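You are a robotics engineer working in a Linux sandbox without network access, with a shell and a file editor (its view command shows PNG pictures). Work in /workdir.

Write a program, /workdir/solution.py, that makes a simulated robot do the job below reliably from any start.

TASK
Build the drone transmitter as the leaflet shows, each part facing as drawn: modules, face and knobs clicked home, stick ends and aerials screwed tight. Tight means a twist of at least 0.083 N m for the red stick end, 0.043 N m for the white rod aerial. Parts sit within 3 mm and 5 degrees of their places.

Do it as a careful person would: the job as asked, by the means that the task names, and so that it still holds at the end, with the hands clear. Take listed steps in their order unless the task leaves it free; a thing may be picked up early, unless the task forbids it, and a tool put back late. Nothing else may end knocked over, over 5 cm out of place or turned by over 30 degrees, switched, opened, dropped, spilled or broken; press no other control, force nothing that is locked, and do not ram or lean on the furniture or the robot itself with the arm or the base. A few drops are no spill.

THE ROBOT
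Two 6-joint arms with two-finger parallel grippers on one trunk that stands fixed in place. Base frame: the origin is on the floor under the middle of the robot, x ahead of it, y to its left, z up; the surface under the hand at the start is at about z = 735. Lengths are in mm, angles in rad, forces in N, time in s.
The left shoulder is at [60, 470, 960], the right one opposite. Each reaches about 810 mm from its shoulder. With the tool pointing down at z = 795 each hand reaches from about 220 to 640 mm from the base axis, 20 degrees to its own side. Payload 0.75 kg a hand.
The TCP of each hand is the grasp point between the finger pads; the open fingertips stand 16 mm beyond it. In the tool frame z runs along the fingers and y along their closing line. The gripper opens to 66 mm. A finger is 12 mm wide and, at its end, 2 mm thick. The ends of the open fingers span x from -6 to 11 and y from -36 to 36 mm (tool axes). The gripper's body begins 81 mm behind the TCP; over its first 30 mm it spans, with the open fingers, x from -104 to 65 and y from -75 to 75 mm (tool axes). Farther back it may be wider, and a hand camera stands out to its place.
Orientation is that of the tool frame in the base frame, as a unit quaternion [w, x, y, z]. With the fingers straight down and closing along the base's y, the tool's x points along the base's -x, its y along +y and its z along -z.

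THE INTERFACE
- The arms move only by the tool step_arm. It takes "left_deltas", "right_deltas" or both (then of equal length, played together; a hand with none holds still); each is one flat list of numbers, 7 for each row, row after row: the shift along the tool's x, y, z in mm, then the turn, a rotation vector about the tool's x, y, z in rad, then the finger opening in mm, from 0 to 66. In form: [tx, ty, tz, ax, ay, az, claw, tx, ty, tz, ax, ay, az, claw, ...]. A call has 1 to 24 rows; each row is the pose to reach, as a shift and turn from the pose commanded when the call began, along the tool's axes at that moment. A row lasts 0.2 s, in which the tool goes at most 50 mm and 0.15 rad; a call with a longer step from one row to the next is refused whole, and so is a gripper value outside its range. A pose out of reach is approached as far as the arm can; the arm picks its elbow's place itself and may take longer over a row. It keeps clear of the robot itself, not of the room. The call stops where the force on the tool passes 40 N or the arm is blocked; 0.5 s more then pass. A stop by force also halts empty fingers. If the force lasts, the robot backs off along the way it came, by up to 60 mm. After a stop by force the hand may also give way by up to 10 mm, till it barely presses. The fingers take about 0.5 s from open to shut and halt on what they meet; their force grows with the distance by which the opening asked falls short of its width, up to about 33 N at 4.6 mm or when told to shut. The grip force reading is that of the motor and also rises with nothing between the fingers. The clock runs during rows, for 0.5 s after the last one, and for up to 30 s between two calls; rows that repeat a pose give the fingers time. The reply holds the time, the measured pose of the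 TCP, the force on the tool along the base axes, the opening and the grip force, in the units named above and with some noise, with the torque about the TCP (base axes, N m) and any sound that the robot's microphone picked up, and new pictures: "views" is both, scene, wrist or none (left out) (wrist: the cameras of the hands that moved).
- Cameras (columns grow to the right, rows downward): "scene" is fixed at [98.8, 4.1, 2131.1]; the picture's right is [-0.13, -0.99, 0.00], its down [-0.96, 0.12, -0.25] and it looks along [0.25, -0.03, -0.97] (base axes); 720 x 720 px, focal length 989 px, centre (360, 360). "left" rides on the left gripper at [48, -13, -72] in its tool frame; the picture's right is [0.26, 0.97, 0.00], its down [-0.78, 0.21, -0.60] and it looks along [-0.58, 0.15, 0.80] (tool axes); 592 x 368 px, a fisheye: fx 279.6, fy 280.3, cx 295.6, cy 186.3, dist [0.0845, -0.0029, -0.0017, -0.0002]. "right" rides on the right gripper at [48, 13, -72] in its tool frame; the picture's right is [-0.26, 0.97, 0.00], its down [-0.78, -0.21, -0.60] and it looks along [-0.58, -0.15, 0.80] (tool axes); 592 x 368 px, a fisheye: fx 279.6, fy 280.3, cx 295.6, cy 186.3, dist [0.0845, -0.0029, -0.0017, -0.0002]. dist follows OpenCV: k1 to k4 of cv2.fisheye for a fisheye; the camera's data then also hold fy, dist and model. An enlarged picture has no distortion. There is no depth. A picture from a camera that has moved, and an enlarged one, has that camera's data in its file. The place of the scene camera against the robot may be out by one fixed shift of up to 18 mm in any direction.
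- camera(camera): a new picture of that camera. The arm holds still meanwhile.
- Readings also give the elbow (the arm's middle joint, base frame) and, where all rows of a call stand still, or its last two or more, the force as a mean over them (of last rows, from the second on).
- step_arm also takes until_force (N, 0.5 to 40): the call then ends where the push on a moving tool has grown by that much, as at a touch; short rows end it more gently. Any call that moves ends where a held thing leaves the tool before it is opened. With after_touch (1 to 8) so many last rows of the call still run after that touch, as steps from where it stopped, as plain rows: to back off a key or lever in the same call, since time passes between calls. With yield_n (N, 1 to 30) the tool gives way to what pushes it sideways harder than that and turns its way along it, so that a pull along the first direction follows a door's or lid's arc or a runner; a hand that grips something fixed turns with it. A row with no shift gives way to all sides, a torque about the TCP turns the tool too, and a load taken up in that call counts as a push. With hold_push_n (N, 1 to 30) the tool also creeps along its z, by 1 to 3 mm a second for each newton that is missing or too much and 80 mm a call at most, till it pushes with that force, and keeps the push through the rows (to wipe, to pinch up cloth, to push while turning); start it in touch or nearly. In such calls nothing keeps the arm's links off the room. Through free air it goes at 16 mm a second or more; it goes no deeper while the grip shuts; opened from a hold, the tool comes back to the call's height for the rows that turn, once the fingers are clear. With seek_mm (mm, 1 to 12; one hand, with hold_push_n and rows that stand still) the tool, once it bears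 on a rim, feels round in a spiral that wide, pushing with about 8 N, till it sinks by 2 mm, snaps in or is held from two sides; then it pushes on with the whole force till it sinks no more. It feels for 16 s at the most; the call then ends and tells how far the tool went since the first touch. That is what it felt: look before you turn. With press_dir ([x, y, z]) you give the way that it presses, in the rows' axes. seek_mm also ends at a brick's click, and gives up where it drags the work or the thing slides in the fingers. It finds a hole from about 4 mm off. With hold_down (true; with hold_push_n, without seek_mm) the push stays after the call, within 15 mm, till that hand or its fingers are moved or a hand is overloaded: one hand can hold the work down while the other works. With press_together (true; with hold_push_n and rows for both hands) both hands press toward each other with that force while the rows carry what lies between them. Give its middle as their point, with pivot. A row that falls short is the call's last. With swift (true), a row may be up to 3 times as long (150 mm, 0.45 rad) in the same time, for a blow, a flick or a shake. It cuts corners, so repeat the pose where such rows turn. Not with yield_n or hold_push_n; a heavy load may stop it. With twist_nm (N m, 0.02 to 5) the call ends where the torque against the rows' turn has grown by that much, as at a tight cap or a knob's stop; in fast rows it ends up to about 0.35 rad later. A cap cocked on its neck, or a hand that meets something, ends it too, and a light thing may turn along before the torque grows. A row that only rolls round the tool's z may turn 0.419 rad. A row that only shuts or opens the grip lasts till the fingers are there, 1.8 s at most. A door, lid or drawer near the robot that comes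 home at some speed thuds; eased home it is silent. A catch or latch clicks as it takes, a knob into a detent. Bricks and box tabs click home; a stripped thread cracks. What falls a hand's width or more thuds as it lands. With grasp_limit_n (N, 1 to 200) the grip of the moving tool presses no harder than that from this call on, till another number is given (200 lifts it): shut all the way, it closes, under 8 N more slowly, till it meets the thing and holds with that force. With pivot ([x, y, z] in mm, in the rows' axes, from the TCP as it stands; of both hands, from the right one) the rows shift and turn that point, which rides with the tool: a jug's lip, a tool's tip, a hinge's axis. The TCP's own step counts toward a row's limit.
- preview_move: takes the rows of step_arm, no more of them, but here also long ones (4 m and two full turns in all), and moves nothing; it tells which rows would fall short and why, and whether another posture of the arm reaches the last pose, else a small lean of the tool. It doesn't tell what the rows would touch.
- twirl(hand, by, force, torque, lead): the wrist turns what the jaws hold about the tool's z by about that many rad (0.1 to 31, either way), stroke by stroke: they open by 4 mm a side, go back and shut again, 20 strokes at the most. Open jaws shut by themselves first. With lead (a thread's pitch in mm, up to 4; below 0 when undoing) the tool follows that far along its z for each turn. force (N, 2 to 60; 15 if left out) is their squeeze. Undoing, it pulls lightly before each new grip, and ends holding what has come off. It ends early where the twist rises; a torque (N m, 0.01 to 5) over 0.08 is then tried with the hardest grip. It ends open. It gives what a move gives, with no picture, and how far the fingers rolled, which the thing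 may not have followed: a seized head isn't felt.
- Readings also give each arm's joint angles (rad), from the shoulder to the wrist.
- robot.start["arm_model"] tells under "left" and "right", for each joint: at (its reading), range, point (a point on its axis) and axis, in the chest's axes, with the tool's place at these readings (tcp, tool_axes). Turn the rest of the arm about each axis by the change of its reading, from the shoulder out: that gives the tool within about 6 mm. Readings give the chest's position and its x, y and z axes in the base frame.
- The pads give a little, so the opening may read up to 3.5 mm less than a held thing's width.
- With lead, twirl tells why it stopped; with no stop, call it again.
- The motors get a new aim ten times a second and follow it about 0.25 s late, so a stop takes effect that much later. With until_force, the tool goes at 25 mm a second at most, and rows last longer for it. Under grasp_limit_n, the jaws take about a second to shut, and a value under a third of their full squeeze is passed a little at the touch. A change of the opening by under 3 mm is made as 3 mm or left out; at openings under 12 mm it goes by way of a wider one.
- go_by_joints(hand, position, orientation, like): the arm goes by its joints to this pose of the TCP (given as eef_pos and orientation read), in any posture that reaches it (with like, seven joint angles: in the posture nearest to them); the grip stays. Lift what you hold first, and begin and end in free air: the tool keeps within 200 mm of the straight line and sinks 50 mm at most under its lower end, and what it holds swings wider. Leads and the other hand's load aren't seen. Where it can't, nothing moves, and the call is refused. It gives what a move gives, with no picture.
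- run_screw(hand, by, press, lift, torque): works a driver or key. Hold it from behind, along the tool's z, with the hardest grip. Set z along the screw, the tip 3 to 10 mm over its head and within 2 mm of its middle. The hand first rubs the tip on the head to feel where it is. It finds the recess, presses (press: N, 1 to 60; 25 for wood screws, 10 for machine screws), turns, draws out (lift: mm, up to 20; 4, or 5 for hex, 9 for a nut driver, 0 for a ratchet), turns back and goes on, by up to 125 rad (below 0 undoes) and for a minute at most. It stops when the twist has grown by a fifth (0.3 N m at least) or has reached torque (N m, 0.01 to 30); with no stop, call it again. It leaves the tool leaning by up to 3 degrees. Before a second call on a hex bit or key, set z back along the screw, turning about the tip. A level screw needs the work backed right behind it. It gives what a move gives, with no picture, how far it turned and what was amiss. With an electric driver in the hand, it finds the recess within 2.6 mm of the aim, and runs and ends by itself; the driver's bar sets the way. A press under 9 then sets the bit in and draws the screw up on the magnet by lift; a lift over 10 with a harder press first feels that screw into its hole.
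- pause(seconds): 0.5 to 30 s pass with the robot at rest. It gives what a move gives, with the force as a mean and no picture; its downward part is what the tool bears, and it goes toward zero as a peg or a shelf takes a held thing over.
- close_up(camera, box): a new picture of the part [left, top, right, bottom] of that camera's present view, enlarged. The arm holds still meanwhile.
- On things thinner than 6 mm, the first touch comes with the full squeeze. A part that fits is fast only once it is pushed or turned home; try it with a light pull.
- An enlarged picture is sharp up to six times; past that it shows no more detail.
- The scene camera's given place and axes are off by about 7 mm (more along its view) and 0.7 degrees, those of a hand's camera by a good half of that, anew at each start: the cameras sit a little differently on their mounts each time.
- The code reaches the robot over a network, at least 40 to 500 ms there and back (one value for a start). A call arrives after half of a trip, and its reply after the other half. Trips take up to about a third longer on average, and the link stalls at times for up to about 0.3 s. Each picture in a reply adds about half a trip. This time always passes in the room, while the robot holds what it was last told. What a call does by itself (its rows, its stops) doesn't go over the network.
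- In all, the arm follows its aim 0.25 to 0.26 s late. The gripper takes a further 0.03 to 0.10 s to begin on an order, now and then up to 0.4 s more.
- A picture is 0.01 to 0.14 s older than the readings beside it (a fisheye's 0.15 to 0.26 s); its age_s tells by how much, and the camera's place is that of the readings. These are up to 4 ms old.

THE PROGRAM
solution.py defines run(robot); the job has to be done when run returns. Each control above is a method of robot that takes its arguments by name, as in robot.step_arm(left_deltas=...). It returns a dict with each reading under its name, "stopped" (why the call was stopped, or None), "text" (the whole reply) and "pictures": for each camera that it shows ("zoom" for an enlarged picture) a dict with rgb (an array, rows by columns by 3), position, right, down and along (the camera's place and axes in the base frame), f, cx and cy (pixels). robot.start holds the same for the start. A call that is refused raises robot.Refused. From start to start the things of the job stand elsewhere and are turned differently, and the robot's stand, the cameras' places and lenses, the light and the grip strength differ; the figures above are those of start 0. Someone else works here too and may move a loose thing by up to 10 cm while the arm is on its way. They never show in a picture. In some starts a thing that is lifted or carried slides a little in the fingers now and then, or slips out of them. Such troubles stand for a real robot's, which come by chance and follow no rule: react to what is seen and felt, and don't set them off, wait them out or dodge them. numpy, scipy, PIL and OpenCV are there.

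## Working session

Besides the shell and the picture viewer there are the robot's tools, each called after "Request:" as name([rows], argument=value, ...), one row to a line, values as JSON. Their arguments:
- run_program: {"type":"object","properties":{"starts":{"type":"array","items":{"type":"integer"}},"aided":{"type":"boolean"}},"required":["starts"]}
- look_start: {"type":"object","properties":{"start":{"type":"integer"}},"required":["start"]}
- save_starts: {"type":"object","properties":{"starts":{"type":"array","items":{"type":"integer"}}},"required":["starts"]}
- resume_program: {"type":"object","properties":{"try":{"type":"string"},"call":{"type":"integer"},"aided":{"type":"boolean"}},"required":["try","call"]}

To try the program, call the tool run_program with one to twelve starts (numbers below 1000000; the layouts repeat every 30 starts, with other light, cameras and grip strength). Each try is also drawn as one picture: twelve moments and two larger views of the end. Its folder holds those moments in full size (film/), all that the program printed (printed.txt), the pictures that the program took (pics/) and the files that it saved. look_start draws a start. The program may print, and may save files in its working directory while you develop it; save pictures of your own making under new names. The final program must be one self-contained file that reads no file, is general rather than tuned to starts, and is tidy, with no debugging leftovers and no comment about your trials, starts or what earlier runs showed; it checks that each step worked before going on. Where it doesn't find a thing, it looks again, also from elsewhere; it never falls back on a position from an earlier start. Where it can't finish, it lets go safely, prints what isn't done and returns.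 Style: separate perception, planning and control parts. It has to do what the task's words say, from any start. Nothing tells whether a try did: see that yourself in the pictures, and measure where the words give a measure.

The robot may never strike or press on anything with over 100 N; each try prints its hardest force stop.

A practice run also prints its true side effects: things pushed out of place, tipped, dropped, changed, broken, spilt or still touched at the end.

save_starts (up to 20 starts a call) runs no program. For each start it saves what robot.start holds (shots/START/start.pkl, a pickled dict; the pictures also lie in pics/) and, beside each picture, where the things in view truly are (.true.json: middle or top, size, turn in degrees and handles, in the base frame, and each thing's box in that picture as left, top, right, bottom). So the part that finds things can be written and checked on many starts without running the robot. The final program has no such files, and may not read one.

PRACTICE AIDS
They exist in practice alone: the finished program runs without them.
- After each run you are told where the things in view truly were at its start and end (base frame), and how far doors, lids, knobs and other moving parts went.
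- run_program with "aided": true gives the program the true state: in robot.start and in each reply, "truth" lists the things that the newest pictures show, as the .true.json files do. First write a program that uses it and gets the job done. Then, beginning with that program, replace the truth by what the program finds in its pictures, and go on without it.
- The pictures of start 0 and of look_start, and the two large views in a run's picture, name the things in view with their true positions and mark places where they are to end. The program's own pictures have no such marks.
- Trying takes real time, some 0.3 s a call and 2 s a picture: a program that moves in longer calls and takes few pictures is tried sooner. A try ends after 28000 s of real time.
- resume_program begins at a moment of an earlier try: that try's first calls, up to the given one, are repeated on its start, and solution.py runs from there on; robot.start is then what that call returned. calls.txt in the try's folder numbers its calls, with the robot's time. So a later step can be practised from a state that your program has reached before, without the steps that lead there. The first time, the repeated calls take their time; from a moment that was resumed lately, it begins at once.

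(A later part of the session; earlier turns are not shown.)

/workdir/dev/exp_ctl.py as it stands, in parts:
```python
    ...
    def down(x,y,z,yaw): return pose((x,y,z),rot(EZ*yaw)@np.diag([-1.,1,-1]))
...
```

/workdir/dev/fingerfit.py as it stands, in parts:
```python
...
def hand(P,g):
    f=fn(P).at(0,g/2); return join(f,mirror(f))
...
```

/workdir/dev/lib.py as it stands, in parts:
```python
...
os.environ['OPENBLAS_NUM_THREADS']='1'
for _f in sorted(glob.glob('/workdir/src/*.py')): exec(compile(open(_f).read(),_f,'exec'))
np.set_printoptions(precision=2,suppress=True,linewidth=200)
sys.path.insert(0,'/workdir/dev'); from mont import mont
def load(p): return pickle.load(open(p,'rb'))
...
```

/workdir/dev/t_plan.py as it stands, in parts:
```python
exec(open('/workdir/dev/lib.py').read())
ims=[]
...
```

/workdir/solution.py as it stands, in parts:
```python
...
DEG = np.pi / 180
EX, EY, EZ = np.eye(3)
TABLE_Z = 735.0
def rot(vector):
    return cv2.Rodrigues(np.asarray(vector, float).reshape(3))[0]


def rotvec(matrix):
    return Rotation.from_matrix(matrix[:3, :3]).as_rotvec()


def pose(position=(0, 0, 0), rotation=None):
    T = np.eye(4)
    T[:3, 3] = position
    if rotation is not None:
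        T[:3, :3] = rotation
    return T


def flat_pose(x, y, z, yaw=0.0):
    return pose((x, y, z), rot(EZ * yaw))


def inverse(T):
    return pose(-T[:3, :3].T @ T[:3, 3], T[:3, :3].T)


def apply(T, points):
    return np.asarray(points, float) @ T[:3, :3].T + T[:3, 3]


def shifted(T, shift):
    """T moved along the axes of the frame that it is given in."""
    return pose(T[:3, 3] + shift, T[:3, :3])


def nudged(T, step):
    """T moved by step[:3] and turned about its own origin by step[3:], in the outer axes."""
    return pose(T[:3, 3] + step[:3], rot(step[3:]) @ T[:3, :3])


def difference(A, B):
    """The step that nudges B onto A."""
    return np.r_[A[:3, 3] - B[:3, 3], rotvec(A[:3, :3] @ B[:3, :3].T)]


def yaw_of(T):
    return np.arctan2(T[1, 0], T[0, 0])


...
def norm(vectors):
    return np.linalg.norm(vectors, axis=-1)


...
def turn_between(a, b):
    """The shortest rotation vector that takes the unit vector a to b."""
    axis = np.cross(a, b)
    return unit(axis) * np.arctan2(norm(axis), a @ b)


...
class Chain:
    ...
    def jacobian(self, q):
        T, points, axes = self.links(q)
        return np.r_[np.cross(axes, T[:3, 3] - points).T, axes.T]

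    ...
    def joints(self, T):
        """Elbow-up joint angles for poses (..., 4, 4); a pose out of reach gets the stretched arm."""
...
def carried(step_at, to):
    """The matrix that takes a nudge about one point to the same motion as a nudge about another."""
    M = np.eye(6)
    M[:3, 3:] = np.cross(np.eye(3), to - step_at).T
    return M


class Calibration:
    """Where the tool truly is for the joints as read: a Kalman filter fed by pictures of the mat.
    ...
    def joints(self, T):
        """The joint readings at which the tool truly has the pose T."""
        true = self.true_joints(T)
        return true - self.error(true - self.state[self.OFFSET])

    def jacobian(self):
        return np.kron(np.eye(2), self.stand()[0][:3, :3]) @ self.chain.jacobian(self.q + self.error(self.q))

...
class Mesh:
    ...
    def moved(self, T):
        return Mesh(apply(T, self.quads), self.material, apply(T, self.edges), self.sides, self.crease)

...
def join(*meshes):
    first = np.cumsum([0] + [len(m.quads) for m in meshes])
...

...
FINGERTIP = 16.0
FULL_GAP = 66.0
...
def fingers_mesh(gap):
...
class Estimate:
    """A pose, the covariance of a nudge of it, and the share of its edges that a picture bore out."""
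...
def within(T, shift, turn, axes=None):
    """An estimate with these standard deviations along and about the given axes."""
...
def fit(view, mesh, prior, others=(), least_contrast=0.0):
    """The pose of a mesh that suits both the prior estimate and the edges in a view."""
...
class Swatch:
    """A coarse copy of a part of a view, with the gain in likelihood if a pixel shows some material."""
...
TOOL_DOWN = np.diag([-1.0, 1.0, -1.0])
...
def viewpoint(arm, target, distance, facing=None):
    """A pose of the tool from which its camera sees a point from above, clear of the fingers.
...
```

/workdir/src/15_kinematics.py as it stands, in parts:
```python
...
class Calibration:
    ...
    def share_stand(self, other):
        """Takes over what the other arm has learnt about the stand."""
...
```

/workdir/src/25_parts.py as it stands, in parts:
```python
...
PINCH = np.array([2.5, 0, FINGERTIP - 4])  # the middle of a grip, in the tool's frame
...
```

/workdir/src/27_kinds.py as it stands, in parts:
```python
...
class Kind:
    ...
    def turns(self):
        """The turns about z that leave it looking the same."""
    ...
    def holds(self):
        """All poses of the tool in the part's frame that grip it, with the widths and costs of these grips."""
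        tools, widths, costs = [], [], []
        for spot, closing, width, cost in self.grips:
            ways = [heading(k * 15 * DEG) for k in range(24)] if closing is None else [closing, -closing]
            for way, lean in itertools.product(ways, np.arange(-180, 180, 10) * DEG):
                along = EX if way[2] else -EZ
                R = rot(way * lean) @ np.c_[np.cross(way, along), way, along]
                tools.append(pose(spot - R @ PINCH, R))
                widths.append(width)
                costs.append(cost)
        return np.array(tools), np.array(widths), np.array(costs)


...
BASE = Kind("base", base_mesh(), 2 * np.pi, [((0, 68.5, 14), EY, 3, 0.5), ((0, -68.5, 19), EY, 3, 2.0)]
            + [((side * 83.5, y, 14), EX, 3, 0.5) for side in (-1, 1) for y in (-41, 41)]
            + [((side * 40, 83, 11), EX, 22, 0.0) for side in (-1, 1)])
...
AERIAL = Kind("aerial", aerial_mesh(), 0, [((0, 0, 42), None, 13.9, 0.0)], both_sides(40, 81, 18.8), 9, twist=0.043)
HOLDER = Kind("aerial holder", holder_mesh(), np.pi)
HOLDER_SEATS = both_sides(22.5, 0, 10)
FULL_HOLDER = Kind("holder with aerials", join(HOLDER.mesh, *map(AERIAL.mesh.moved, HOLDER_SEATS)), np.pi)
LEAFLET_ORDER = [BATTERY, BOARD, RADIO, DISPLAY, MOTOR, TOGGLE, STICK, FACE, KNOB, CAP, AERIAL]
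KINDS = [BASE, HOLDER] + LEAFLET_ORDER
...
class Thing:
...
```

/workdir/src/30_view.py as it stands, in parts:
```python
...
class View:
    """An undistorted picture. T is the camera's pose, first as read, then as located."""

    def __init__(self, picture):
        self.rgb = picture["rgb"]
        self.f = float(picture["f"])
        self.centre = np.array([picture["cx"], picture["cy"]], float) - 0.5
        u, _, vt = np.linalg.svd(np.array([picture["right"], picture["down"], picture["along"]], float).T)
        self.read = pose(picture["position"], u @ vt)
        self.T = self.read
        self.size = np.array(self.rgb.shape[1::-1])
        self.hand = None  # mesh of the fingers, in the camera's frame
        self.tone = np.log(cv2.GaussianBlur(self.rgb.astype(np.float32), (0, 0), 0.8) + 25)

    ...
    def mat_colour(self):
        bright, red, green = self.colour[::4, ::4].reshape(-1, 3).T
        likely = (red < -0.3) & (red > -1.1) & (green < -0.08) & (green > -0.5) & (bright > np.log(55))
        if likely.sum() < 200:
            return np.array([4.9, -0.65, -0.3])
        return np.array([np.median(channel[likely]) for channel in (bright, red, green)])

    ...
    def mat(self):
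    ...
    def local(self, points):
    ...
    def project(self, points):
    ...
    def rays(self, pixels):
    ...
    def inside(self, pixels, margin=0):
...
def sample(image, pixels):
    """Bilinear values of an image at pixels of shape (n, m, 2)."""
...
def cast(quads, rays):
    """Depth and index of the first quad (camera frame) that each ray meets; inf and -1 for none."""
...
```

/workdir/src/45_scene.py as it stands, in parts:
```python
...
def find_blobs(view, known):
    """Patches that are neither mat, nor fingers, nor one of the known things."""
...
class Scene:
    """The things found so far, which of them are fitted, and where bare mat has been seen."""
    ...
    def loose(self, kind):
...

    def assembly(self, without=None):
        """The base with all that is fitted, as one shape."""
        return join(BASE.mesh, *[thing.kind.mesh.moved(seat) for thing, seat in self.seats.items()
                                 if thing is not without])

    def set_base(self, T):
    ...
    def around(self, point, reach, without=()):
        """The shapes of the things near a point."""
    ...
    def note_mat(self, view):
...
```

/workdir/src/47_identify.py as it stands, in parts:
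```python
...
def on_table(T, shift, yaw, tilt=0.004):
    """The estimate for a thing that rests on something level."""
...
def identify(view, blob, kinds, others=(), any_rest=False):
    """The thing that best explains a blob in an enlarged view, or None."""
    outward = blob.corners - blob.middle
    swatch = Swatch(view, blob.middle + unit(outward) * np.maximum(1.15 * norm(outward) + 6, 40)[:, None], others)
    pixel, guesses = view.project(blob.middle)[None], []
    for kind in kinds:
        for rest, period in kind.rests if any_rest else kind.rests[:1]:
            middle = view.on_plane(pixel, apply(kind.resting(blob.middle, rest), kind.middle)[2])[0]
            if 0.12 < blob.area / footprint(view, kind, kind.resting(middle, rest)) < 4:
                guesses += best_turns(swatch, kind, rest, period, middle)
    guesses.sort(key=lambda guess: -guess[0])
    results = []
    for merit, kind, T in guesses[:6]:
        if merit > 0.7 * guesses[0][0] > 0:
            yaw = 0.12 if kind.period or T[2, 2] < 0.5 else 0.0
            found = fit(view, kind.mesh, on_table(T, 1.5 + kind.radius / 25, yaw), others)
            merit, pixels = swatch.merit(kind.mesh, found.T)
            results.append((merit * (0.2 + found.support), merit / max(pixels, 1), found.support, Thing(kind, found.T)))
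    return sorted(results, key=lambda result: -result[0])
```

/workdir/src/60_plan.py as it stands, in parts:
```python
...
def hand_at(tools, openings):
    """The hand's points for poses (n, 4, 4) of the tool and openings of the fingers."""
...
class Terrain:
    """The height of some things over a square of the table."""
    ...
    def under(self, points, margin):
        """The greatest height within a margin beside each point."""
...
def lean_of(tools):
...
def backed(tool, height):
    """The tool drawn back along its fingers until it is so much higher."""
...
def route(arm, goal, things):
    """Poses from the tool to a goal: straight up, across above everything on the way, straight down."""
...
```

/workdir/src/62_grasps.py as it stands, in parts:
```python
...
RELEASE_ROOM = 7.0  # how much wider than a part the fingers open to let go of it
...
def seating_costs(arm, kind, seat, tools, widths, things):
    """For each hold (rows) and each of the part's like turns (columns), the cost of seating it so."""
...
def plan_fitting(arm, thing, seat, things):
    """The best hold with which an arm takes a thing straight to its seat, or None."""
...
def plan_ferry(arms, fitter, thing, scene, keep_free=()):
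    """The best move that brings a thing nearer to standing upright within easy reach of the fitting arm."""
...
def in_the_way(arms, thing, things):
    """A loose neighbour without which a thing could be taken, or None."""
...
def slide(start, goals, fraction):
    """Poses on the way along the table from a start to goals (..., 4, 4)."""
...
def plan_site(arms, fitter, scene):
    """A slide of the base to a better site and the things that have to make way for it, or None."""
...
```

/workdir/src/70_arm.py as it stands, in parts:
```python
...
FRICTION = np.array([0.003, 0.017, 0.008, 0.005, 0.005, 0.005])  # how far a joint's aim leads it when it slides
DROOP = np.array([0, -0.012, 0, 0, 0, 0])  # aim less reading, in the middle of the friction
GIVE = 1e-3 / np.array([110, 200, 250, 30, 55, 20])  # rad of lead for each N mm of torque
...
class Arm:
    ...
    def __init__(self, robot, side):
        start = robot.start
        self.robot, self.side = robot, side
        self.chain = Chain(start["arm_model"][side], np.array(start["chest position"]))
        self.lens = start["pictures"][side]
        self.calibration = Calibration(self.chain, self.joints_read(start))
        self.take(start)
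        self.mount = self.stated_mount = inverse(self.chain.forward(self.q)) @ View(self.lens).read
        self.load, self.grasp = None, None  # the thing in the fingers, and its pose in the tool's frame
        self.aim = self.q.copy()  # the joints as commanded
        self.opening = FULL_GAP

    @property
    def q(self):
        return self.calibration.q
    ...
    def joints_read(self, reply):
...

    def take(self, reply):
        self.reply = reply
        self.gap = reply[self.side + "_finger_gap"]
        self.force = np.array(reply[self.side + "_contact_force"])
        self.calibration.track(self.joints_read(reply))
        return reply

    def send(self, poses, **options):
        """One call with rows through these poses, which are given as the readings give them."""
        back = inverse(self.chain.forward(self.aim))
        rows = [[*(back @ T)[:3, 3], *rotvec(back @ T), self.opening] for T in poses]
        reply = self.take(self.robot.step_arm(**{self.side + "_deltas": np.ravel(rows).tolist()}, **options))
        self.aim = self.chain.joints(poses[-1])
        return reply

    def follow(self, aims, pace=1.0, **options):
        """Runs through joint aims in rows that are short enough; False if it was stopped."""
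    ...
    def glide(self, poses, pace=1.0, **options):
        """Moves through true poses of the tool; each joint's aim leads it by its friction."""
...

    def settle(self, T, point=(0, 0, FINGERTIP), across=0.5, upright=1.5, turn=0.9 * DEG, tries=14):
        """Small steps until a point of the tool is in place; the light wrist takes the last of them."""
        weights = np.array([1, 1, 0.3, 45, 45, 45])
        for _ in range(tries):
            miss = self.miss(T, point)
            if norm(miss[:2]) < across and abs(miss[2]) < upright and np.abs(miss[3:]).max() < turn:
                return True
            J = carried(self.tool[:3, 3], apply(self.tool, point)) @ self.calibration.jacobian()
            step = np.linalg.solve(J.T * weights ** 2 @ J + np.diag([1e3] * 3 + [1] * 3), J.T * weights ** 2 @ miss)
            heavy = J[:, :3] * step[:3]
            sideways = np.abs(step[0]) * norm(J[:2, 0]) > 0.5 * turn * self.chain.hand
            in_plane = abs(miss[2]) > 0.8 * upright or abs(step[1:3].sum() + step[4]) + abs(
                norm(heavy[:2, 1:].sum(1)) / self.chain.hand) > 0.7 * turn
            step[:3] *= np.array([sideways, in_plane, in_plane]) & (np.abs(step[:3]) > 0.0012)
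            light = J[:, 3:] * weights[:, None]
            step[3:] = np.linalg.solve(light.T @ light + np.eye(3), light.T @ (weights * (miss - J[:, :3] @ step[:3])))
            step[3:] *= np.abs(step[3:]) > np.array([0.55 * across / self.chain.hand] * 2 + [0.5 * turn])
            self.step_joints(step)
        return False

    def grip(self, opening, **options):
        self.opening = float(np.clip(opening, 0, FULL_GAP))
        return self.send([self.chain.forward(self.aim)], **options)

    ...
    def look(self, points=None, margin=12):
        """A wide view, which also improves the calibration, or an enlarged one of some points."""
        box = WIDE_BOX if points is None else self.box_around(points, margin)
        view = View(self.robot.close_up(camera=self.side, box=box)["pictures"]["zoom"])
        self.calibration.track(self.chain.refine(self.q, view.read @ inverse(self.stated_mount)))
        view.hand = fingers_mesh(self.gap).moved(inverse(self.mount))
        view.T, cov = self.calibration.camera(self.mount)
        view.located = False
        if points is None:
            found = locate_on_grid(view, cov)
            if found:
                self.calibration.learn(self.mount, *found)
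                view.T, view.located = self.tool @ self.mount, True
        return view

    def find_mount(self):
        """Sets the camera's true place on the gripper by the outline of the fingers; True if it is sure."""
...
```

```bash
cd /workdir; python3 - <<'E'
p='src/27_kinds.py'; s=open(p).read()
s=s.replace("""                tools.append(pose(spot - R @ PINCH, R))
""","""                pinch = PINCH * (0, 1, 1) if self.twist and lean == 0 else PINCH  # it is to be on the wrist's axis
                tools.append(pose(spot - R @ pinch, R))
""")
open(p,'w').write(s)

p='src/30_view.py'; s=open(p).read()
s=s.replace("def __init__(self, picture):","def __init__(self, picture, usual_mat=(4.9, -0.65, -0.3)):")
s=s.replace("""        self.T = self.read
""","""        self.T, self.usual_mat = self.read, np.array(usual_mat)
""")
s=s.replace("""        if likely.sum() < 200:
            return np.array([4.9, -0.65, -0.3])
""","""        if likely.mean() < 0.25:
            return self.usual_mat
""")
open(p,'w').write(s)

p='src/47_identify.py'; s=open(p).read()
a=s.index("    results = []")
s=s[:a]+'''    results = [judge(swatch, kind, on_table(T, 1.5 + kind.radius / 25, 0.12 * has_yaw(kind, T)), others)
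               for merit, kind, T in guesses[:6] if merit > 0.7 * guesses[0][0] > 0]
    return max(results, key=lambda result: result[0], default=(0, None))[1]


def has_yaw(kind, T):
    return bool(kind.period) or abs(T[2, 2]) < 0.5


def judge(swatch, kind, prior, others):
    """Fits a kind of thing to a view: the merit of the fit, and the thing if edges and colours bear it out."""
    found = fit(swatch.view, kind.mesh, prior, others)
    merit, pixels = swatch.merit(kind.mesh, found.T)
    log('  judge', kind.name, 'gain %.2f support %.2f' % (merit / max(pixels, 1), found.support), 'moved', difference(found.T, prior.T), level=2)  # DEV
    keep('judge', swatch.view, kind, prior, found, others)  # DEV
    if merit < 0.35 * max(pixels, 20) or found.support < 0.3:
        return 0.0, None
    return merit * (0.2 + found.support), Thing(kind, found.T)


def refind(view, thing, others, shift):
    """The thing's pose if it is still about where it was, or None. One on its side may lie end for end."""
    kind, middle = thing.kind, pose(thing.middle)
    swatch = Swatch(view, thing.middle + 1.15 * (apply(thing.T, kind.hull) - thing.middle), others)
    starts = [thing.T]
    if not kind.period and has_yaw(kind, thing.T):
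        starts.append(middle @ flat_pose(0, 0, 0, np.pi) @ inverse(middle) @ thing.T)
    yaw = min(0.1, shift / kind.radius) * has_yaw(kind, thing.T)
    found = max((judge(swatch, kind, on_table(T, shift, yaw), others) for T in starts), key=lambda result: result[0])[1]
    return found.T if found else None


def has_gone(view, thing):
    """Whether a view shows bare mat where a thing should be."""
    points = thing.middle + 0.6 * (apply(thing.T, thing.kind.skin) - thing.middle)
    pixels = view.project(points)
    seen = view.inside(pixels, 2) & (view.local(points)[:, 2] > 20) & np.isinf(cast(view.hand.quads, view.rays(pixels))[0])
    if seen.mean() < 0.6 or norm(view.local(thing.middle)) > 550:
        return False
    return sample(view.mat.astype(np.uint8), pixels[seen][None]).mean() > 0.8
'''
open(p,'w').write(s)

p='src/45_scene.py'; s=open(p).read()
s=s.replace('''    def assembly(self''','''    def lacking(self):
        """The kinds of which fewer have been found than there are."""
        kinds = [kind for kind in KINDS if sum(thing.kind is kind for thing in self.things) < max(len(kind.seats), 1)]
        return kinds + [FULL_HOLDER] * (HOLDER in kinds and not any(thing.kind is AERIAL for thing in self.things))

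    def add(self, thing):
        if thing.kind is FULL_HOLDER:
            self.things += [Thing(HOLDER, thing.T)] + [Thing(AERIAL, thing.T @ seat) for seat in HOLDER_SEATS]
        else:
            self.things.append(thing)

    def forget(self, thing):
        """Drops a thing that is no longer where it was, with what stood on it; the base keeps its parts."""
        riders = [other for other in self.loose(AERIAL) if thing.kind is HOLDER and norm((other.middle - thing.middle)[:2]) < 35]
        self.things = [other for other in self.things if other is not thing and other not in riders]

    def assembly(self''')
open(p,'w').write(s)

p='src/70_arm.py'; s=open(p).read()
s=s.replace("""        self.opening = FULL_GAP

""","""        self.opening = FULL_GAP
        self.mat_colour = View(self.lens).mat_colour

""",1)
s=s.replace("""        view = View(self.robot.close_up(camera=self.side, box=box)["pictures"]["zoom"])
""","""        view = View(self.robot.close_up(camera=self.side, box=box)["pictures"]["zoom"], self.mat_colour)
""")
s=s.replace("""                view.T, view.located = self.tool @ self.mount, True
""","""                view.T, view.located, self.mat_colour = self.tool @ self.mount, True, view.mat_colour
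        if self.load:
            self.load.T = self.tool @ self.grasp
""")
s=s.replace("""        self.lens = start["pictures"][side]
        self.calibration = Calibration(self.chain, self.joints_read(start))
        self.take(start)""","""        self.lens = start["pictures"][side]
        self.calibration = Calibration(self.chain, self.joints_read(start))
        self.read(start)""")
s=s.replace("def take(self, reply):","def read(self, reply):").replace("self.take(self.robot.step_arm","self.read(self.robot.step_arm")
s=s.replace('''turn=0.9 * DEG, tries=14):''','''turn=0.9 * DEG, yaw=0.9 * DEG, tries=14):''')
s=s.replace("and np.abs(miss[3:]).max() < turn:","and (np.abs(miss[3:]) < (turn, turn, yaw)).all():")
s=s.replace("* 2 + [0.5 * turn])","* 2 + [0.5 * yaw])")
s=s.replace('''    def grip(self, opening''','''    def press(self, goal, point, most, enough=lambda: False):
        """Lowers a point of the tool toward its place, pushing up to so many N where it is held up.

        Returns how far above its place it stays. The push is shared out among the joints so that it acts straight down.
        """
        force, height = 0.0, -self.miss(goal, point)[2]
        for _ in range(24):
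            step = self.calibration.joints(shifted(goal, EZ * max(height - (1.5 if force else 4), -2))) - self.q
            levers = (carried(self.tool[:3, 3], apply(self.tool, point)) @ self.calibration.jacobian())[2]
            lead = np.sign(step) * (np.abs(step) > 0.0012) * FRICTION
            stopped = not self.follow([self.q + step + DROOP + lead - force * GIVE * levers])
            sunk, height = height + self.miss(goal, point)[2], -self.miss(goal, point)[2]
            log('  press f %.0f' % force, 'height %.1f' % height, 'miss', self.miss(goal, point), 'F', self.force, 'gap', self.gap, level=1)  # DEV
            if stopped or enough() or height < -4 or (force >= most and sunk < 0.3):
                break
            if sunk < 1:
                force = min(force + 6, most)
        return height

    def relax(self):
        self.follow([self.q + DROOP])

    def grip(self, opening''')
open(p,'w').write(s)
E
cat > src/75_worker.py <<'E'


# =============================================================================
# Control: looking for things, taking them, leaving them, fitting them
# =============================================================================

class Setback(Exception):
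    """A step did not go as planned; the job looks again and plans anew."""


class Worker(Arm):
    """An arm that handles the things of a scene."""

    def __init__(self, robot, side, scene):
        super().__init__(robot, side)
        self.scene = scene
        self.parked = False
        self.taken_from, self.held_gap = None, 0.0

    def go(self, poses, pace=1.0):
        done = self.glide(poses, pace)
        self.check_load()
        if not done:
            raise Setback("the arm was stopped")

    def travel(self, goal):
        self.parked = False
        self.go(route(self, goal, [thing for thing in self.scene.things if thing is not self.load]))

    def straight(self, goal, pace=0.35):
        step = difference(goal, self.tool)
        count = 1 + int(norm(step[:3]) / 12)
        self.go([nudged(self.tool, step * k / count) for k in range(1, count + 1)], pace)

    def park(self):
        if not self.parked:
            self.travel(pose(self.chain.shoulder + (300, 0, 60), TOOL_DOWN))
        self.parked = True

    def check_load(self):
        if self.load and self.gap < self.held_gap - 2.5:
            lost, self.load = self.load, None
            self.scene.forget(lost)
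            raise Setback(f"the {lost.kind.name} slipped out")

    def scan(self, any_rest=False):
        """Brings the scene up to date with what can be seen from here."""
        scene, view = self.scene, self.look()
        if not view.located:
            return
        scene.note_mat(view)
        for thing in scene.things:
            if thing not in scene.seats and thing is not self.load and has_gone(view, thing):
                log('gone', thing.kind.name)  # DEV
                scene.forget(thing)
        tried = []
        while scene.lacking():
            blobs = [blob for blob in find_blobs(view, scene.things)
                     if blob.whole and all(norm(blob.middle - point) > 3 for point in tried)]
            if not blobs:
                break
            blob = max(blobs, key=lambda blob: blob.area)
            tried.append(blob.middle)
            zoom = self.look(blob.corners, 8)
            if zoom.inside(zoom.project(blob.corners), -25).all():
                thing = identify(zoom, blob, scene.lacking(), scene.around(blob.middle, 90), any_rest)
                log('blob', blob.middle, int(blob.area), thing and (thing.kind.name, thing.middle, yaw_of(thing.T) / DEG), level=1)  # DEV
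                if thing:
                    scene.add(thing)

    def locate(self, thing, shift):
        """Measures where a thing stands, if that is within some mm of where it should."""
        scene = self.scene
        view = self.look(apply(thing.T, thing.kind.hull), 8 + 4 * shift)
        if thing.kind is BASE:
            others = scene.around(thing.middle, 60, [thing, *scene.seats])
            prior = on_table(thing.T, shift, shift / 150)
            found = fit(view, scene.assembly(), prior, others)
            log('  base support %.2f' % found.support, difference(found.T, thing.T), level=1)  # DEV
            keep('base', view, scene.assembly(), prior, found, others)  # DEV
            T = found.T if found.support > 0.3 else None
        else:
            T = refind(view, thing, scene.around(thing.middle, 60, [thing]), shift)
            log('  locate', thing.kind.name, T is not None and difference(T, thing.T), level=1)  # DEV
        if T is None:
            scene.forget(thing)
            raise Setback(f"the {thing.kind.name} is not where it was")
        if thing.kind is BASE:
            scene.set_base(T)
        thing.T = T

    def take(self, thing, hold):
        """Grips a thing where it lies."""
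        log('take', self.side, thing.kind.name, thing.middle, 'lean %.0f' % (lean_of(thing.T @ hold.tools) / DEG), 'cost %.1f' % hold.costs)  # DEV
        planned = thing.T

        def tool(height=0.0):
            return backed(thing.T @ hold.tools, height)

        self.opening = hold.openings
        self.travel(tool(CARRY_HEIGHT))
        self.look()
        self.locate(thing, 3.0)
        if norm(rotvec(thing.T @ inverse(planned))) > 0.25:
            raise Setback(f"the {thing.kind.name} lies another way")
        self.straight(tool(clearance(thing, tool(), hold.openings)))
        self.look()
        self.locate(thing, 1.5)
        self.settle(tool(clearance(thing, tool(), hold.openings)), across=1.0, upright=3, turn=2 * DEG, yaw=2 * DEG)
        self.straight(tool(1.0))
        self.settle(tool(), across=0.7, upright=1.0, turn=1.2 * DEG, yaw=1.5 * DEG, tries=8)
        log('  at grip', self.miss(tool(), PINCH), level=1)  # DEV
        self.grip(0)
        log('  gap %.1f of %.1f' % (self.gap, hold.widths), self.miss(tool(), PINCH), level=1)  # DEV
        if not -4.5 < self.gap - hold.widths < 2.5:
            self.grip(hold.openings)
            self.straight(tool(CARRY_HEIGHT))
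            raise Setback(f"the {thing.kind.name} was not gripped well")
        self.load, self.taken_from, self.held_gap = thing, thing.T, self.gap
        self.grasp = squared(inverse(self.tool) @ thing.T, hold.tools)

    def lift(self):
        self.straight(shifted(self.tool, EZ * 12))
        self.straight(shifted(self.tool, EZ * 25), 0.6)
        self.measure_load(self.look(apply(self.tool @ self.grasp, self.load.kind.hull), 20), 2.0)

    def measure_load(self, view, slack):
        """Measures how the load sits in the fingers."""
        kind = self.load.kind
        prior = in_fingers(self.tool, self.grasp, kind, slack)
        hand, view.hand = view.hand, fingers_mesh(self.gap).moved(inverse(self.mount))
        others = self.scene.around(self.load.middle, 60, [self.load])
        found = fit(view, kind.mesh, prior, others)
        view.hand = hand
        grasp = inverse(self.tool) @ found.T
        log('  load support %.2f' % found.support, difference(grasp, self.grasp), level=1)  # DEV
        keep('load', view, kind, prior, found, others)  # DEV
        if found.support > 0.3:
            self.grasp, self.load.T = grasp, found.T

    def foot(self):
        """The lowest end of the load, in the tool's frame."""
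        return self.grasp[:3, 3]

    def let_go(self):
        self.relax()
        self.load.T, self.load = self.tool @ self.grasp, None
        self.grip(self.held_gap + RELEASE_ROOM + 2)

    def withdraw(self):
        self.straight(backed(self.tool, 20))
        self.straight(backed(self.tool, CARRY_HEIGHT - 20), 0.8)

    def leave(self, goal):
        """Puts the load down at a pose on the table."""
        thing = self.load
        log('leave', thing.kind.name, goal[:3, 3], goal[2, 2])  # DEV
        self.travel(shifted(goal, EZ * CARRY_HEIGHT) @ inverse(self.grasp))
        self.look()
        self.straight(shifted(goal, EZ * 10) @ inverse(self.grasp), 0.6)
        self.look()
        self.measure_load(self.look(apply(self.load.T, thing.kind.hull), 20), 2.0)
        tool = goal @ inverse(self.grasp)
        self.settle(shifted(tool, EZ * 4), self.foot(), across=2.0, turn=1.5 * DEG, yaw=4 * DEG)
        self.press(tool, self.foot(), 0)
        self.let_go()
        self.withdraw()
        thing.T = laid_flat(thing.T, goal)
        self.look()
        self.locate(thing, 2.0)

    def drag(self, site):
        """Slides the gripped base over the table to a site."""
        scene, start = self.scene, self.scene.base.T
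        log('drag', start[:3, 3], site[:3, 3])  # DEV
        count = 2 + int(norm(site[:3, 3] - start[:3, 3]) / 20)
        self.go([shifted(slide(start, site, k / count), EZ * 3) @ inverse(self.grasp) for k in range(count + 1)], 0.4)
        self.press(site @ inverse(self.grasp), PINCH, 0)
        self.let_go()
        self.withdraw()
        scene.set_base(laid_flat(scene.base.T, site))
        self.look()
        self.locate(scene.base, 6.0)

    def align(self, seat, height):
        """Brings the load so high above a seat, watching both; returns the tool's pose with the load seated."""
        scene, kind = self.scene, self.load.kind
        yaw = max(0.6 / kind.radius, 0.4 * DEG) if kind.period else 4 * DEG
        for _ in range(6):
            self.settle(shifted(scene.base.T @ seat, EZ * height) @ inverse(self.grasp), self.foot(), yaw=min(yaw, 1.5 * DEG))
            view = self.look(np.r_[apply(self.tool @ self.grasp, kind.hull), apply(scene.base.T @ seat, kind.hull)], 45)
            self.measure_load(view, 1.0)
            prior = on_table(scene.base.T, 1.2, 0.004)
            found = fit(view, scene.assembly(), prior, [self.load.mesh])
            keep('base', view, scene.assembly(), prior, found, [self.load.mesh])  # DEV
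            log('  base support %.2f' % found.support, difference(found.T, scene.base.T), level=1)  # DEV
            if found.support > 0.3:
                scene.set_base(found.T)
            seated = scene.base.T @ seat @ inverse(self.grasp)
            miss = self.miss(shifted(seated, EZ * height), self.foot())
            log('  align', miss, level=1)  # DEV
            if norm(miss[:2]) < 0.7 and abs(miss[2]) < 2 and norm(miss[3:5]) < 1.8 * DEG and abs(miss[5]) < 1.3 * yaw:
                break
        return seated

    def insert(self, seat):
        """Sets the load into a seat of the base, presses or screws it home, and lets go."""
        scene, thing, kind = self.scene, self.load, self.load.kind
        others = [other for other in scene.things if other is not thing]
        costs = seating_costs(self, kind, scene.base.T @ seat, inverse(self.grasp)[None], [self.held_gap + 2], others)[0]
        log('insert', kind.name, seat[:3, 3], 'cost %.1f' % costs.min())  # DEV
        turned = seat @ kind.turns[costs.argmin()]
        self.travel(shifted(scene.base.T @ turned, EZ * (kind.depth + 45)) @ inverse(self.grasp))
        self.look()
        self.locate(scene.base, 3.0)
        self.straight(shifted(scene.base.T @ turned, EZ * (kind.depth + 6)) @ inverse(self.grasp), 0.5)
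        self.look()
        for _ in range(3):
            seated = self.align(turned, kind.depth + 3)
            height = self.press(seated, self.foot(), 24 if kind.clicks else 6)
            self.check_load()
            if height < (kind.depth - 3 if kind.twist else 2.5):
                break
            self.straight(shifted(seated, EZ * (kind.depth + 5)))
        else:
            raise Setback(f"the {kind.name} does not go in")
        if kind.twist:
            self.screw()
        self.let_go()
        scene.seats[thing] = turned
        scene.set_base(scene.base.T)
        self.withdraw()
        self.look()
        self.locate(scene.base, 2.0)
        self.inspect(thing)

    def screw(self):
        self.relax()
        for _ in range(3):
            reply = self.read(self.robot.twirl(hand=self.side, by=31, force=15, torque=1.3 * self.load.kind.twist, lead=1.0))
            log('  twirl', reply['stopped'], reply['text'], self.tool[:3, 3])  # DEV
            self.aim = self.q + DROOP
            if reply["stopped"]:
                break

    def inspect(self, thing):
        """How far a fitted thing is from its seat."""
        view = self.look(apply(thing.T, thing.kind.hull), 40)
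        scene = self.scene
        base = fit(view, scene.assembly(thing), on_table(scene.base.T, 1.0, 0.004), [thing.mesh])
        seat = base.T @ scene.seats[thing]
        prior = within(seat, [1, 1, 2.5], [0.02, 0.02, 0.02 * bool(thing.kind.period)])
        found = fit(view, thing.kind.mesh, prior, [scene.assembly(thing).moved(base.T)])
        keep('inspect', view, thing.kind, prior, found, [scene.assembly(thing).moved(base.T)])  # DEV
        log('inspect', thing.kind.name, 'support %.2f %.2f' % (base.support, found.support), difference(inverse(base.T) @ found.T, scene.seats[thing]))  # DEV
E
cat >> src/62_grasps.py <<'E'


def clearance(thing, tool, opening):
    """How far above its gripping pose the tool has to stay for the fingertips to clear a thing, with some to spare."""
    tips = hand_at(tool[None], [opening])[0]
    tips = tips[HAND_POINTS[:, 2] > FINGERTIP - 1]
    return max((Terrain([thing], thing.middle).under(tips, 12) + TABLE_Z - tips[:, 2]).max(), 0) + 6


def squared(grasp, hold):
    """A thing's pose in the tool's frame once the shutting fingers have centred it and turned it to their faces."""
    closing = grasp[:3, :3] @ hold[:3, 1]
    R = rot(turn_between(closing, EY)) @ grasp[:3, :3]
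    spot = apply(hold, PINCH)
    return pose(apply(grasp, spot) * (1, 0, 1) - R @ spot, R)


def in_fingers(tool, grasp, kind, slack):
    """The estimate for a held thing, which may have slid along the pads and turned between them."""
    T = tool @ grasp
    estimate = within(T, [slack, 0.3, slack], [0.012, 0.02 * slack, 0.012], tool)
    lever = carried(apply(tool, PINCH), T[:3, 3])
    spin = np.eye(6)
    spin[3:, 3:] -= np.outer(T[:3, 2], T[:3, 2]) * (not kind.period)
    return Estimate(T, spin @ lever @ estimate.cov @ lever.T @ spin + 1e-9 * np.eye(6))


def laid_flat(T, like):
    """A pose at the place and yaw of one and at the height and tilt of another."""
    turn = rotvec(T @ inverse(like))[2]
    return pose((*T[:2, 3], like[2, 3]), rot(EZ * turn) @ like[:3, :3])
E
cat > src/80_job.py <<'E'


# =============================================================================
# The job
# =============================================================================

STATIONS = [(460, 120), (320, 120), (320, 380), (460, 380), (600, 380), (600, 120)]
EASY_FIT = 4.5  # a part that costs more to fit from where it lies is first brought nearer


class Stuck(Exception):
    """The job cannot go on."""


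class Job:
    """Finds the parts, brings the base within the right arm's easy reach, and fits them in the leaflet's order."""

    def __init__(self, robot):
        self.scene = Scene()
        self.fitter, self.helper = self.workers = [Worker(robot, side, self.scene) for side in ("right", "left")]
        self.ferried = set()

    def use(self, worker):
        """Gets the other arm out of the way."""
        for other in self.workers:
            if other is not worker:
                other.park()
        return worker

    def scan_at(self, worker, point, distance, facing=None, any_rest=False):
        goal = viewpoint(worker, np.array([*point[:2], TABLE_Z]), distance, facing)
        if goal is not None:
            self.use(worker).travel(goal)
            worker.scan(any_rest)

    def survey(self):
        for worker in self.workers:
            worker.park()
        for worker in self.workers:
            side = np.sign(worker.chain.shoulder[1])
            if worker is self.helper:
                worker.calibration.share_stand(self.fitter.calibration)
            self.use(worker).travel(viewpoint(worker, np.array([460, side * 120, TABLE_Z]), 350, 0.0))
            sure = worker.find_mount()
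            log('mount', sure, difference(worker.mount, worker.stated_mount))  # DEV
            for x, y in STATIONS:
                self.scan_at(worker, (x, side * y), 350, 0.0)
        log('lacking', [kind.name for kind in self.scene.lacking()])  # DEV

    def search(self, kind):
        """Looks for a thing that is not known: first where the arm is, then all over, from changing sides."""
        for attempt in range(3):
            for worker in sorted(self.workers, key=lambda worker: worker.parked):
                side = np.sign(worker.chain.shoulder[1])
                here = [] if worker.parked else [worker.tool[:3, 3]]
                for point in here + [(x + 45 * attempt, side * (y + 60 * attempt - 60)) for x, y in STATIONS]:
                    if self.scene.loose(kind):
                        return
                    self.scan_at(worker, point, 330 - 30 * attempt, any_rest=True)
        if not self.scene.loose(kind):
            raise Stuck(f"the {kind.name} cannot be found")

    def ferry(self, thing, keep_free=()):
        move = plan_ferry(self.workers, self.fitter, thing, self.scene, keep_free)
        if move is None:
            neighbour = in_the_way(self.workers, thing, [other for other in self.scene.things if other not in self.scene.seats])
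            move = neighbour and plan_ferry(self.workers, self.fitter, neighbour, self.scene, [*keep_free, neighbour])
        if move is None:
            raise Stuck(f"the {thing.kind.name} cannot be taken")
        worker = self.use(move.arm)
        worker.take(move.thing, move.hold)
        worker.lift()
        worker.leave(move.goal)
        self.ferried.add(move.thing)

    def place_base(self):
        """One step toward having the base at a good site; True once it is."""
        self.search(BASE)
        plan = plan_site(self.workers, self.fitter, self.scene)
        if plan is None:
            return True
        move, blockers = plan
        log('site', move.arm.side, move.goal[:2, 3], 'cost %.1f' % move.cost, [thing.kind.name for thing in blockers])  # DEV
        track = [Thing(BASE, slide(self.scene.base.T, move.goal, fraction)) for fraction in np.linspace(0, 1, 6)]
        for thing in blockers:
            self.ferry(thing, track)
        worker = self.use(move.arm)
        worker.take(move.thing, move.hold)
        worker.drag(move.goal)
        return False

    def fit_part(self, kind, seat):
        """One step toward having a part in a seat; True once it is."""
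        scene = self.scene
        self.search(BASE)
        self.search(kind)
        things = sorted(scene.loose(kind), key=lambda thing: (not thing.upright, norm(thing.middle - self.fitter.chain.shoulder)))
        for thing in things:
            hold = plan_fitting(self.fitter, thing, scene.base.T @ seat, scene.things)
            if hold and (hold.costs < EASY_FIT or thing in self.ferried):
                worker = self.use(self.fitter)
                worker.take(thing, hold)
                worker.lift()
                worker.insert(seat)
                return True
        self.ferry(things[0])
        return False

    def recover(self):
        """Puts back what a hand still holds."""
        for worker in self.workers:
            if worker.load:
                worker.leave(worker.taken_from)

    def persist(self, step, *arguments):
        for _ in range(10):
            try:
                self.recover()
                checkpoint(self)  # DEV
                if step(*arguments):
                    return
            except Setback as setback:
                log('SETBACK', setback)  # DEV
        raise Stuck("too many setbacks")

    def build(self):
        if not self.scene.things:  # DEV
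            self.survey()
        if not self.scene.seats:  # DEV
            self.persist(self.place_base)
        for kind in LEAFLET_ORDER:
            for seat in kind.seats:
                if any(thing.kind is kind and norm(T[:3, 3] - seat[:3, 3]) < 5 for thing, T in self.scene.seats.items()): continue  # DEV
                self.persist(self.fit_part, kind, seat)
        self.fitter.park()


def run(robot):
    job = Job(robot)
    try:
        job.build()
        print("The transmitter is built.")
    except Stuck as reason:
        print("Not finished:", reason)
E
cat > dev/harness.py <<'E'
import pickle, io, time, os, traceback, json
CONFIG = json.load(open('/workdir/dev/config.json'))
_out = open('log.txt', 'w'); _keep = open('keep.pkl', 'wb'); CALLS = [0]; _last = {}
_NAMES = {k.name: k for k in KINDS + [FULL_HOLDER]}
def _fmt(x):
    if isinstance(x, np.ndarray):
        if x.shape == (6,): return '[%.1f %.1f %.1f | %.1f %.1f %.1f]' % (*x[:3], *(x[3:] / DEG))
        return '[' + ' '.join('%.1f' % v for v in x.ravel()) + ']'
    if isinstance(x, tuple): return ' '.join(map(_fmt, x))
    if isinstance(x, float): return '%.2f' % x
    return str(x)
def log(*a, level=0):
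    print(level, CALLS[0], *map(_fmt, a), file=_out, flush=True)
def keep(tag, view, what, prior, found, others):
    if CONFIG.get('keep', True):
        f32 = lambda m: dict(quads=m.quads.astype(np.float32), material=m.material.astype(np.uint8))
        what = what.name if isinstance(what, Kind) else [(t.kind.name, T) for t, T in _last['job'].scene.seats.items()]
        pickle.dump(dict(tag=tag, call=_last['pic'], T=view.T, mat=view.usual_mat, hand=view.hand.quads.astype(np.float32), what=what,
                         prior=(prior.T, prior.cov), found=(found.T, found.cov, found.support),
                         things=[(t.kind.name, t.T) for t in _last['job'].scene.things]), _keep); _keep.flush()
class _P(pickle.Pickler):
    def persistent_id(self, o):
        if isinstance(o, Kind): return o.name
        if isinstance(o, Proxy): return 'robot'
        if isinstance(o, type) and o.__name__ in globals() and o is globals()[o.__name__] and o.__module__ == Job.__module__: return 'class ' + o.__name__
class _U(pickle.Unpickler):
    def persistent_load(self, n): return _last['robot'] if n == 'robot' else globals()[n[6:]] if n.startswith('class ') else _NAMES[n]
def checkpoint(job):
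    _P(open('ck_%d.pkl' % CALLS[0], 'wb')).dump(job); log('CHECKPOINT', 't %.0f' % _last.get('t', 0), 'cpu %.0f' % time.process_time())
    if CONFIG.get('stop') and len(job.scene.seats) >= CONFIG['stop']: raise Stuck('dev stop')
class Proxy:
    def __init__(self, robot): self._r = robot; self.start = robot.start; self.Refused = robot.Refused
    def __getattr__(self, name):
        def call(**kw):
            r = getattr(self._r, name)(**kw); CALLS[0] += 1; _last['t'] = r.get('time_s', _last.get('t'))
            if name == 'close_up': _last['pic'] = CALLS[0]
            else:
                extra = [l for l in r['text'].splitlines() if not l.startswith(('left_', 'right_', 'time_s', 'chest'))]
                if extra or r['stopped']: log('REPLY', name, r['stopped'], extra)
            return r
        return call
_Job = Job
def _make(robot):
    if CONFIG.get('resume'):
        job = _U(open('/workdir/runs/%s/ck_%d.pkl' % tuple(CONFIG['resume']), 'rb')).load(); CALLS[0] = CONFIG['resume'][1]
    else: job = _Job(robot)
    _last['job'] = job
    return job
def run(robot):
    _last['robot'] = robot = Proxy(robot); job = _make(robot)
    try:
        (experiment if 'experiment' in globals() else main)(job)
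    except Exception as e: log('EXC', traceback.format_exc()); print(repr(e))
    log('END', 't %.0f' % _last.get('t', 0), 'cpu %.0f' % time.process_time())
def main(job):
    try: job.build(); print('built')
    except Stuck as e: log('STUCK', e); print('stuck', e)
E
cat > dev/build.py <<'E'
import sys,glob,json,re
# usage: build.py [--final] [--resume RUN CALL] [--stop N] [experiment.py]
a=sys.argv[1:]; s=''.join(open(f).read() for f in sorted(glob.glob('/workdir/src/*.py'))); cfg={}
if '--final' in a: s=''.join(l for l in s.splitlines(True) if not l.rstrip().endswith('# DEV'))
else:
    if '--resume' in a: i=a.index('--resume'); cfg['resume']=[a[i+1],int(a[i+2])]
    if '--stop' in a: cfg['stop']=int(a[a.index('--stop')+1])
    s+='\n\n'+open('/workdir/dev/harness.py').read().replace("json.load(open('/workdir/dev/config.json'))",repr(cfg))
    for x in a:
        if x.endswith('.py'): s+='\n\n'+open(x).read()
open('/workdir/solution.py','w').write(s); compile(s,'s','exec'); print(len(s.splitlines()),'lines',cfg)
E
python3 - <<'E'
p='/workdir/dev/lib.py'; s=open(p).read()
s=s.replace("np.set_printoptions","def log(*a,**k): pass\ndef keep(*a): pass\ndef checkpoint(*a): pass\nnp.set_printoptions",1)
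open(p,'w').write(s)
E
python3 dev/build.py --stop 1
```

```text
2282 lines {'stop': 1}
```

Request:
run_program(starts=[1])

```text
start 1: the program ran to its end; ended at 295 s after 239 calls; force stops 0; side effects: none; picture: runs/013_start1/film.png
truly, at the start (base frame, mm): grey transmitter base middle [513.0, -116.0, 749.0], turned 38.0 degrees; green transmitter board middle [543.0, 370.0, 743.0], turned -74.0 degrees; teal transmitter battery middle [365.0, 193.0, 747.0], turned -105.0 degrees; control stick unit middle [510.0, 98.0, 762.0], turned -161.0 degrees; orange toggle switch unit middle [323.0, 54.0, 761.0], turned -162.0 degrees; silver vibration motor middle [423.0, 354.0, 748.0], turned -155.0 degrees; control stick unit middle [614.0, 57.0, 762.0], turned -167.0 degrees; orange toggle switch unit middle [328.0, -86.0, 761.0], turned 97.0 degrees; silver vibration motor middle [450.0, 46.0, 748.0], turned 32.0 degrees; blue display module middle [642.0, 240.0, 744.0], turned 129.0 degrees; silver radio module middle [345.0, 4.0, 744.0], turned -174.0 degrees; cream transmitter face middle [532.0, -380.0, 751.0], turned 103.0 degrees; red stick end middle [371.0, 40.0, 741.0], turned -25.0 degrees; yellow-topped knob middle [394.0, -301.0, 742.0], turned -176.0 degrees; white rod aerial middle [379.0, -373.0, 793.0], turned -121.0 degrees; red stick end middle [304.0, -171.0, 741.0], turned 172.0 degrees
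truly, at the end (base frame, mm): grey transmitter base middle [424.0, -216.0, 749.0], turned 38.0 degrees; green transmitter board middle [543.0, 370.0, 743.0], turned -74.0 degrees; teal transmitter battery middle [459.0, -262.0, 753.0], turned 38.0 degrees; control stick unit middle [510.0, 98.0, 762.0], turned -161.0 degrees; orange toggle switch unit middle [323.0, 54.0, 761.0], turned -162.0 degrees; silver vibration motor middle [423.0, 354.0, 748.0], turned -155.0 degrees; control stick unit middle [614.0, 57.0, 762.0], turned -167.0 degrees; orange toggle switch unit middle [328.0, -86.0, 761.0], turned 97.0 degrees; silver vibration motor middle [450.0, 46.0, 748.0], turned 32.0 degrees; blue display module middle [642.0, 240.0, 744.0], turned 129.0 degrees; silver radio module middle [345.0, 4.0, 744.0], turned -174.0 degrees; cream transmitter face middle [532.0, -380.0, 751.0], turned 103.0 degrees; red stick end middle [371.0, 40.0, 741.0], turned -25.0 degrees; yellow-topped knob middle [417.0, -476.0, 742.0], turned -174.0 degrees; white rod aerial middle [379.0, -373.0, 793.0], turned -121.0 degrees; red stick end middle [304.0, -171.0, 741.0], turned 172.0 degrees
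stuck dev stop
```

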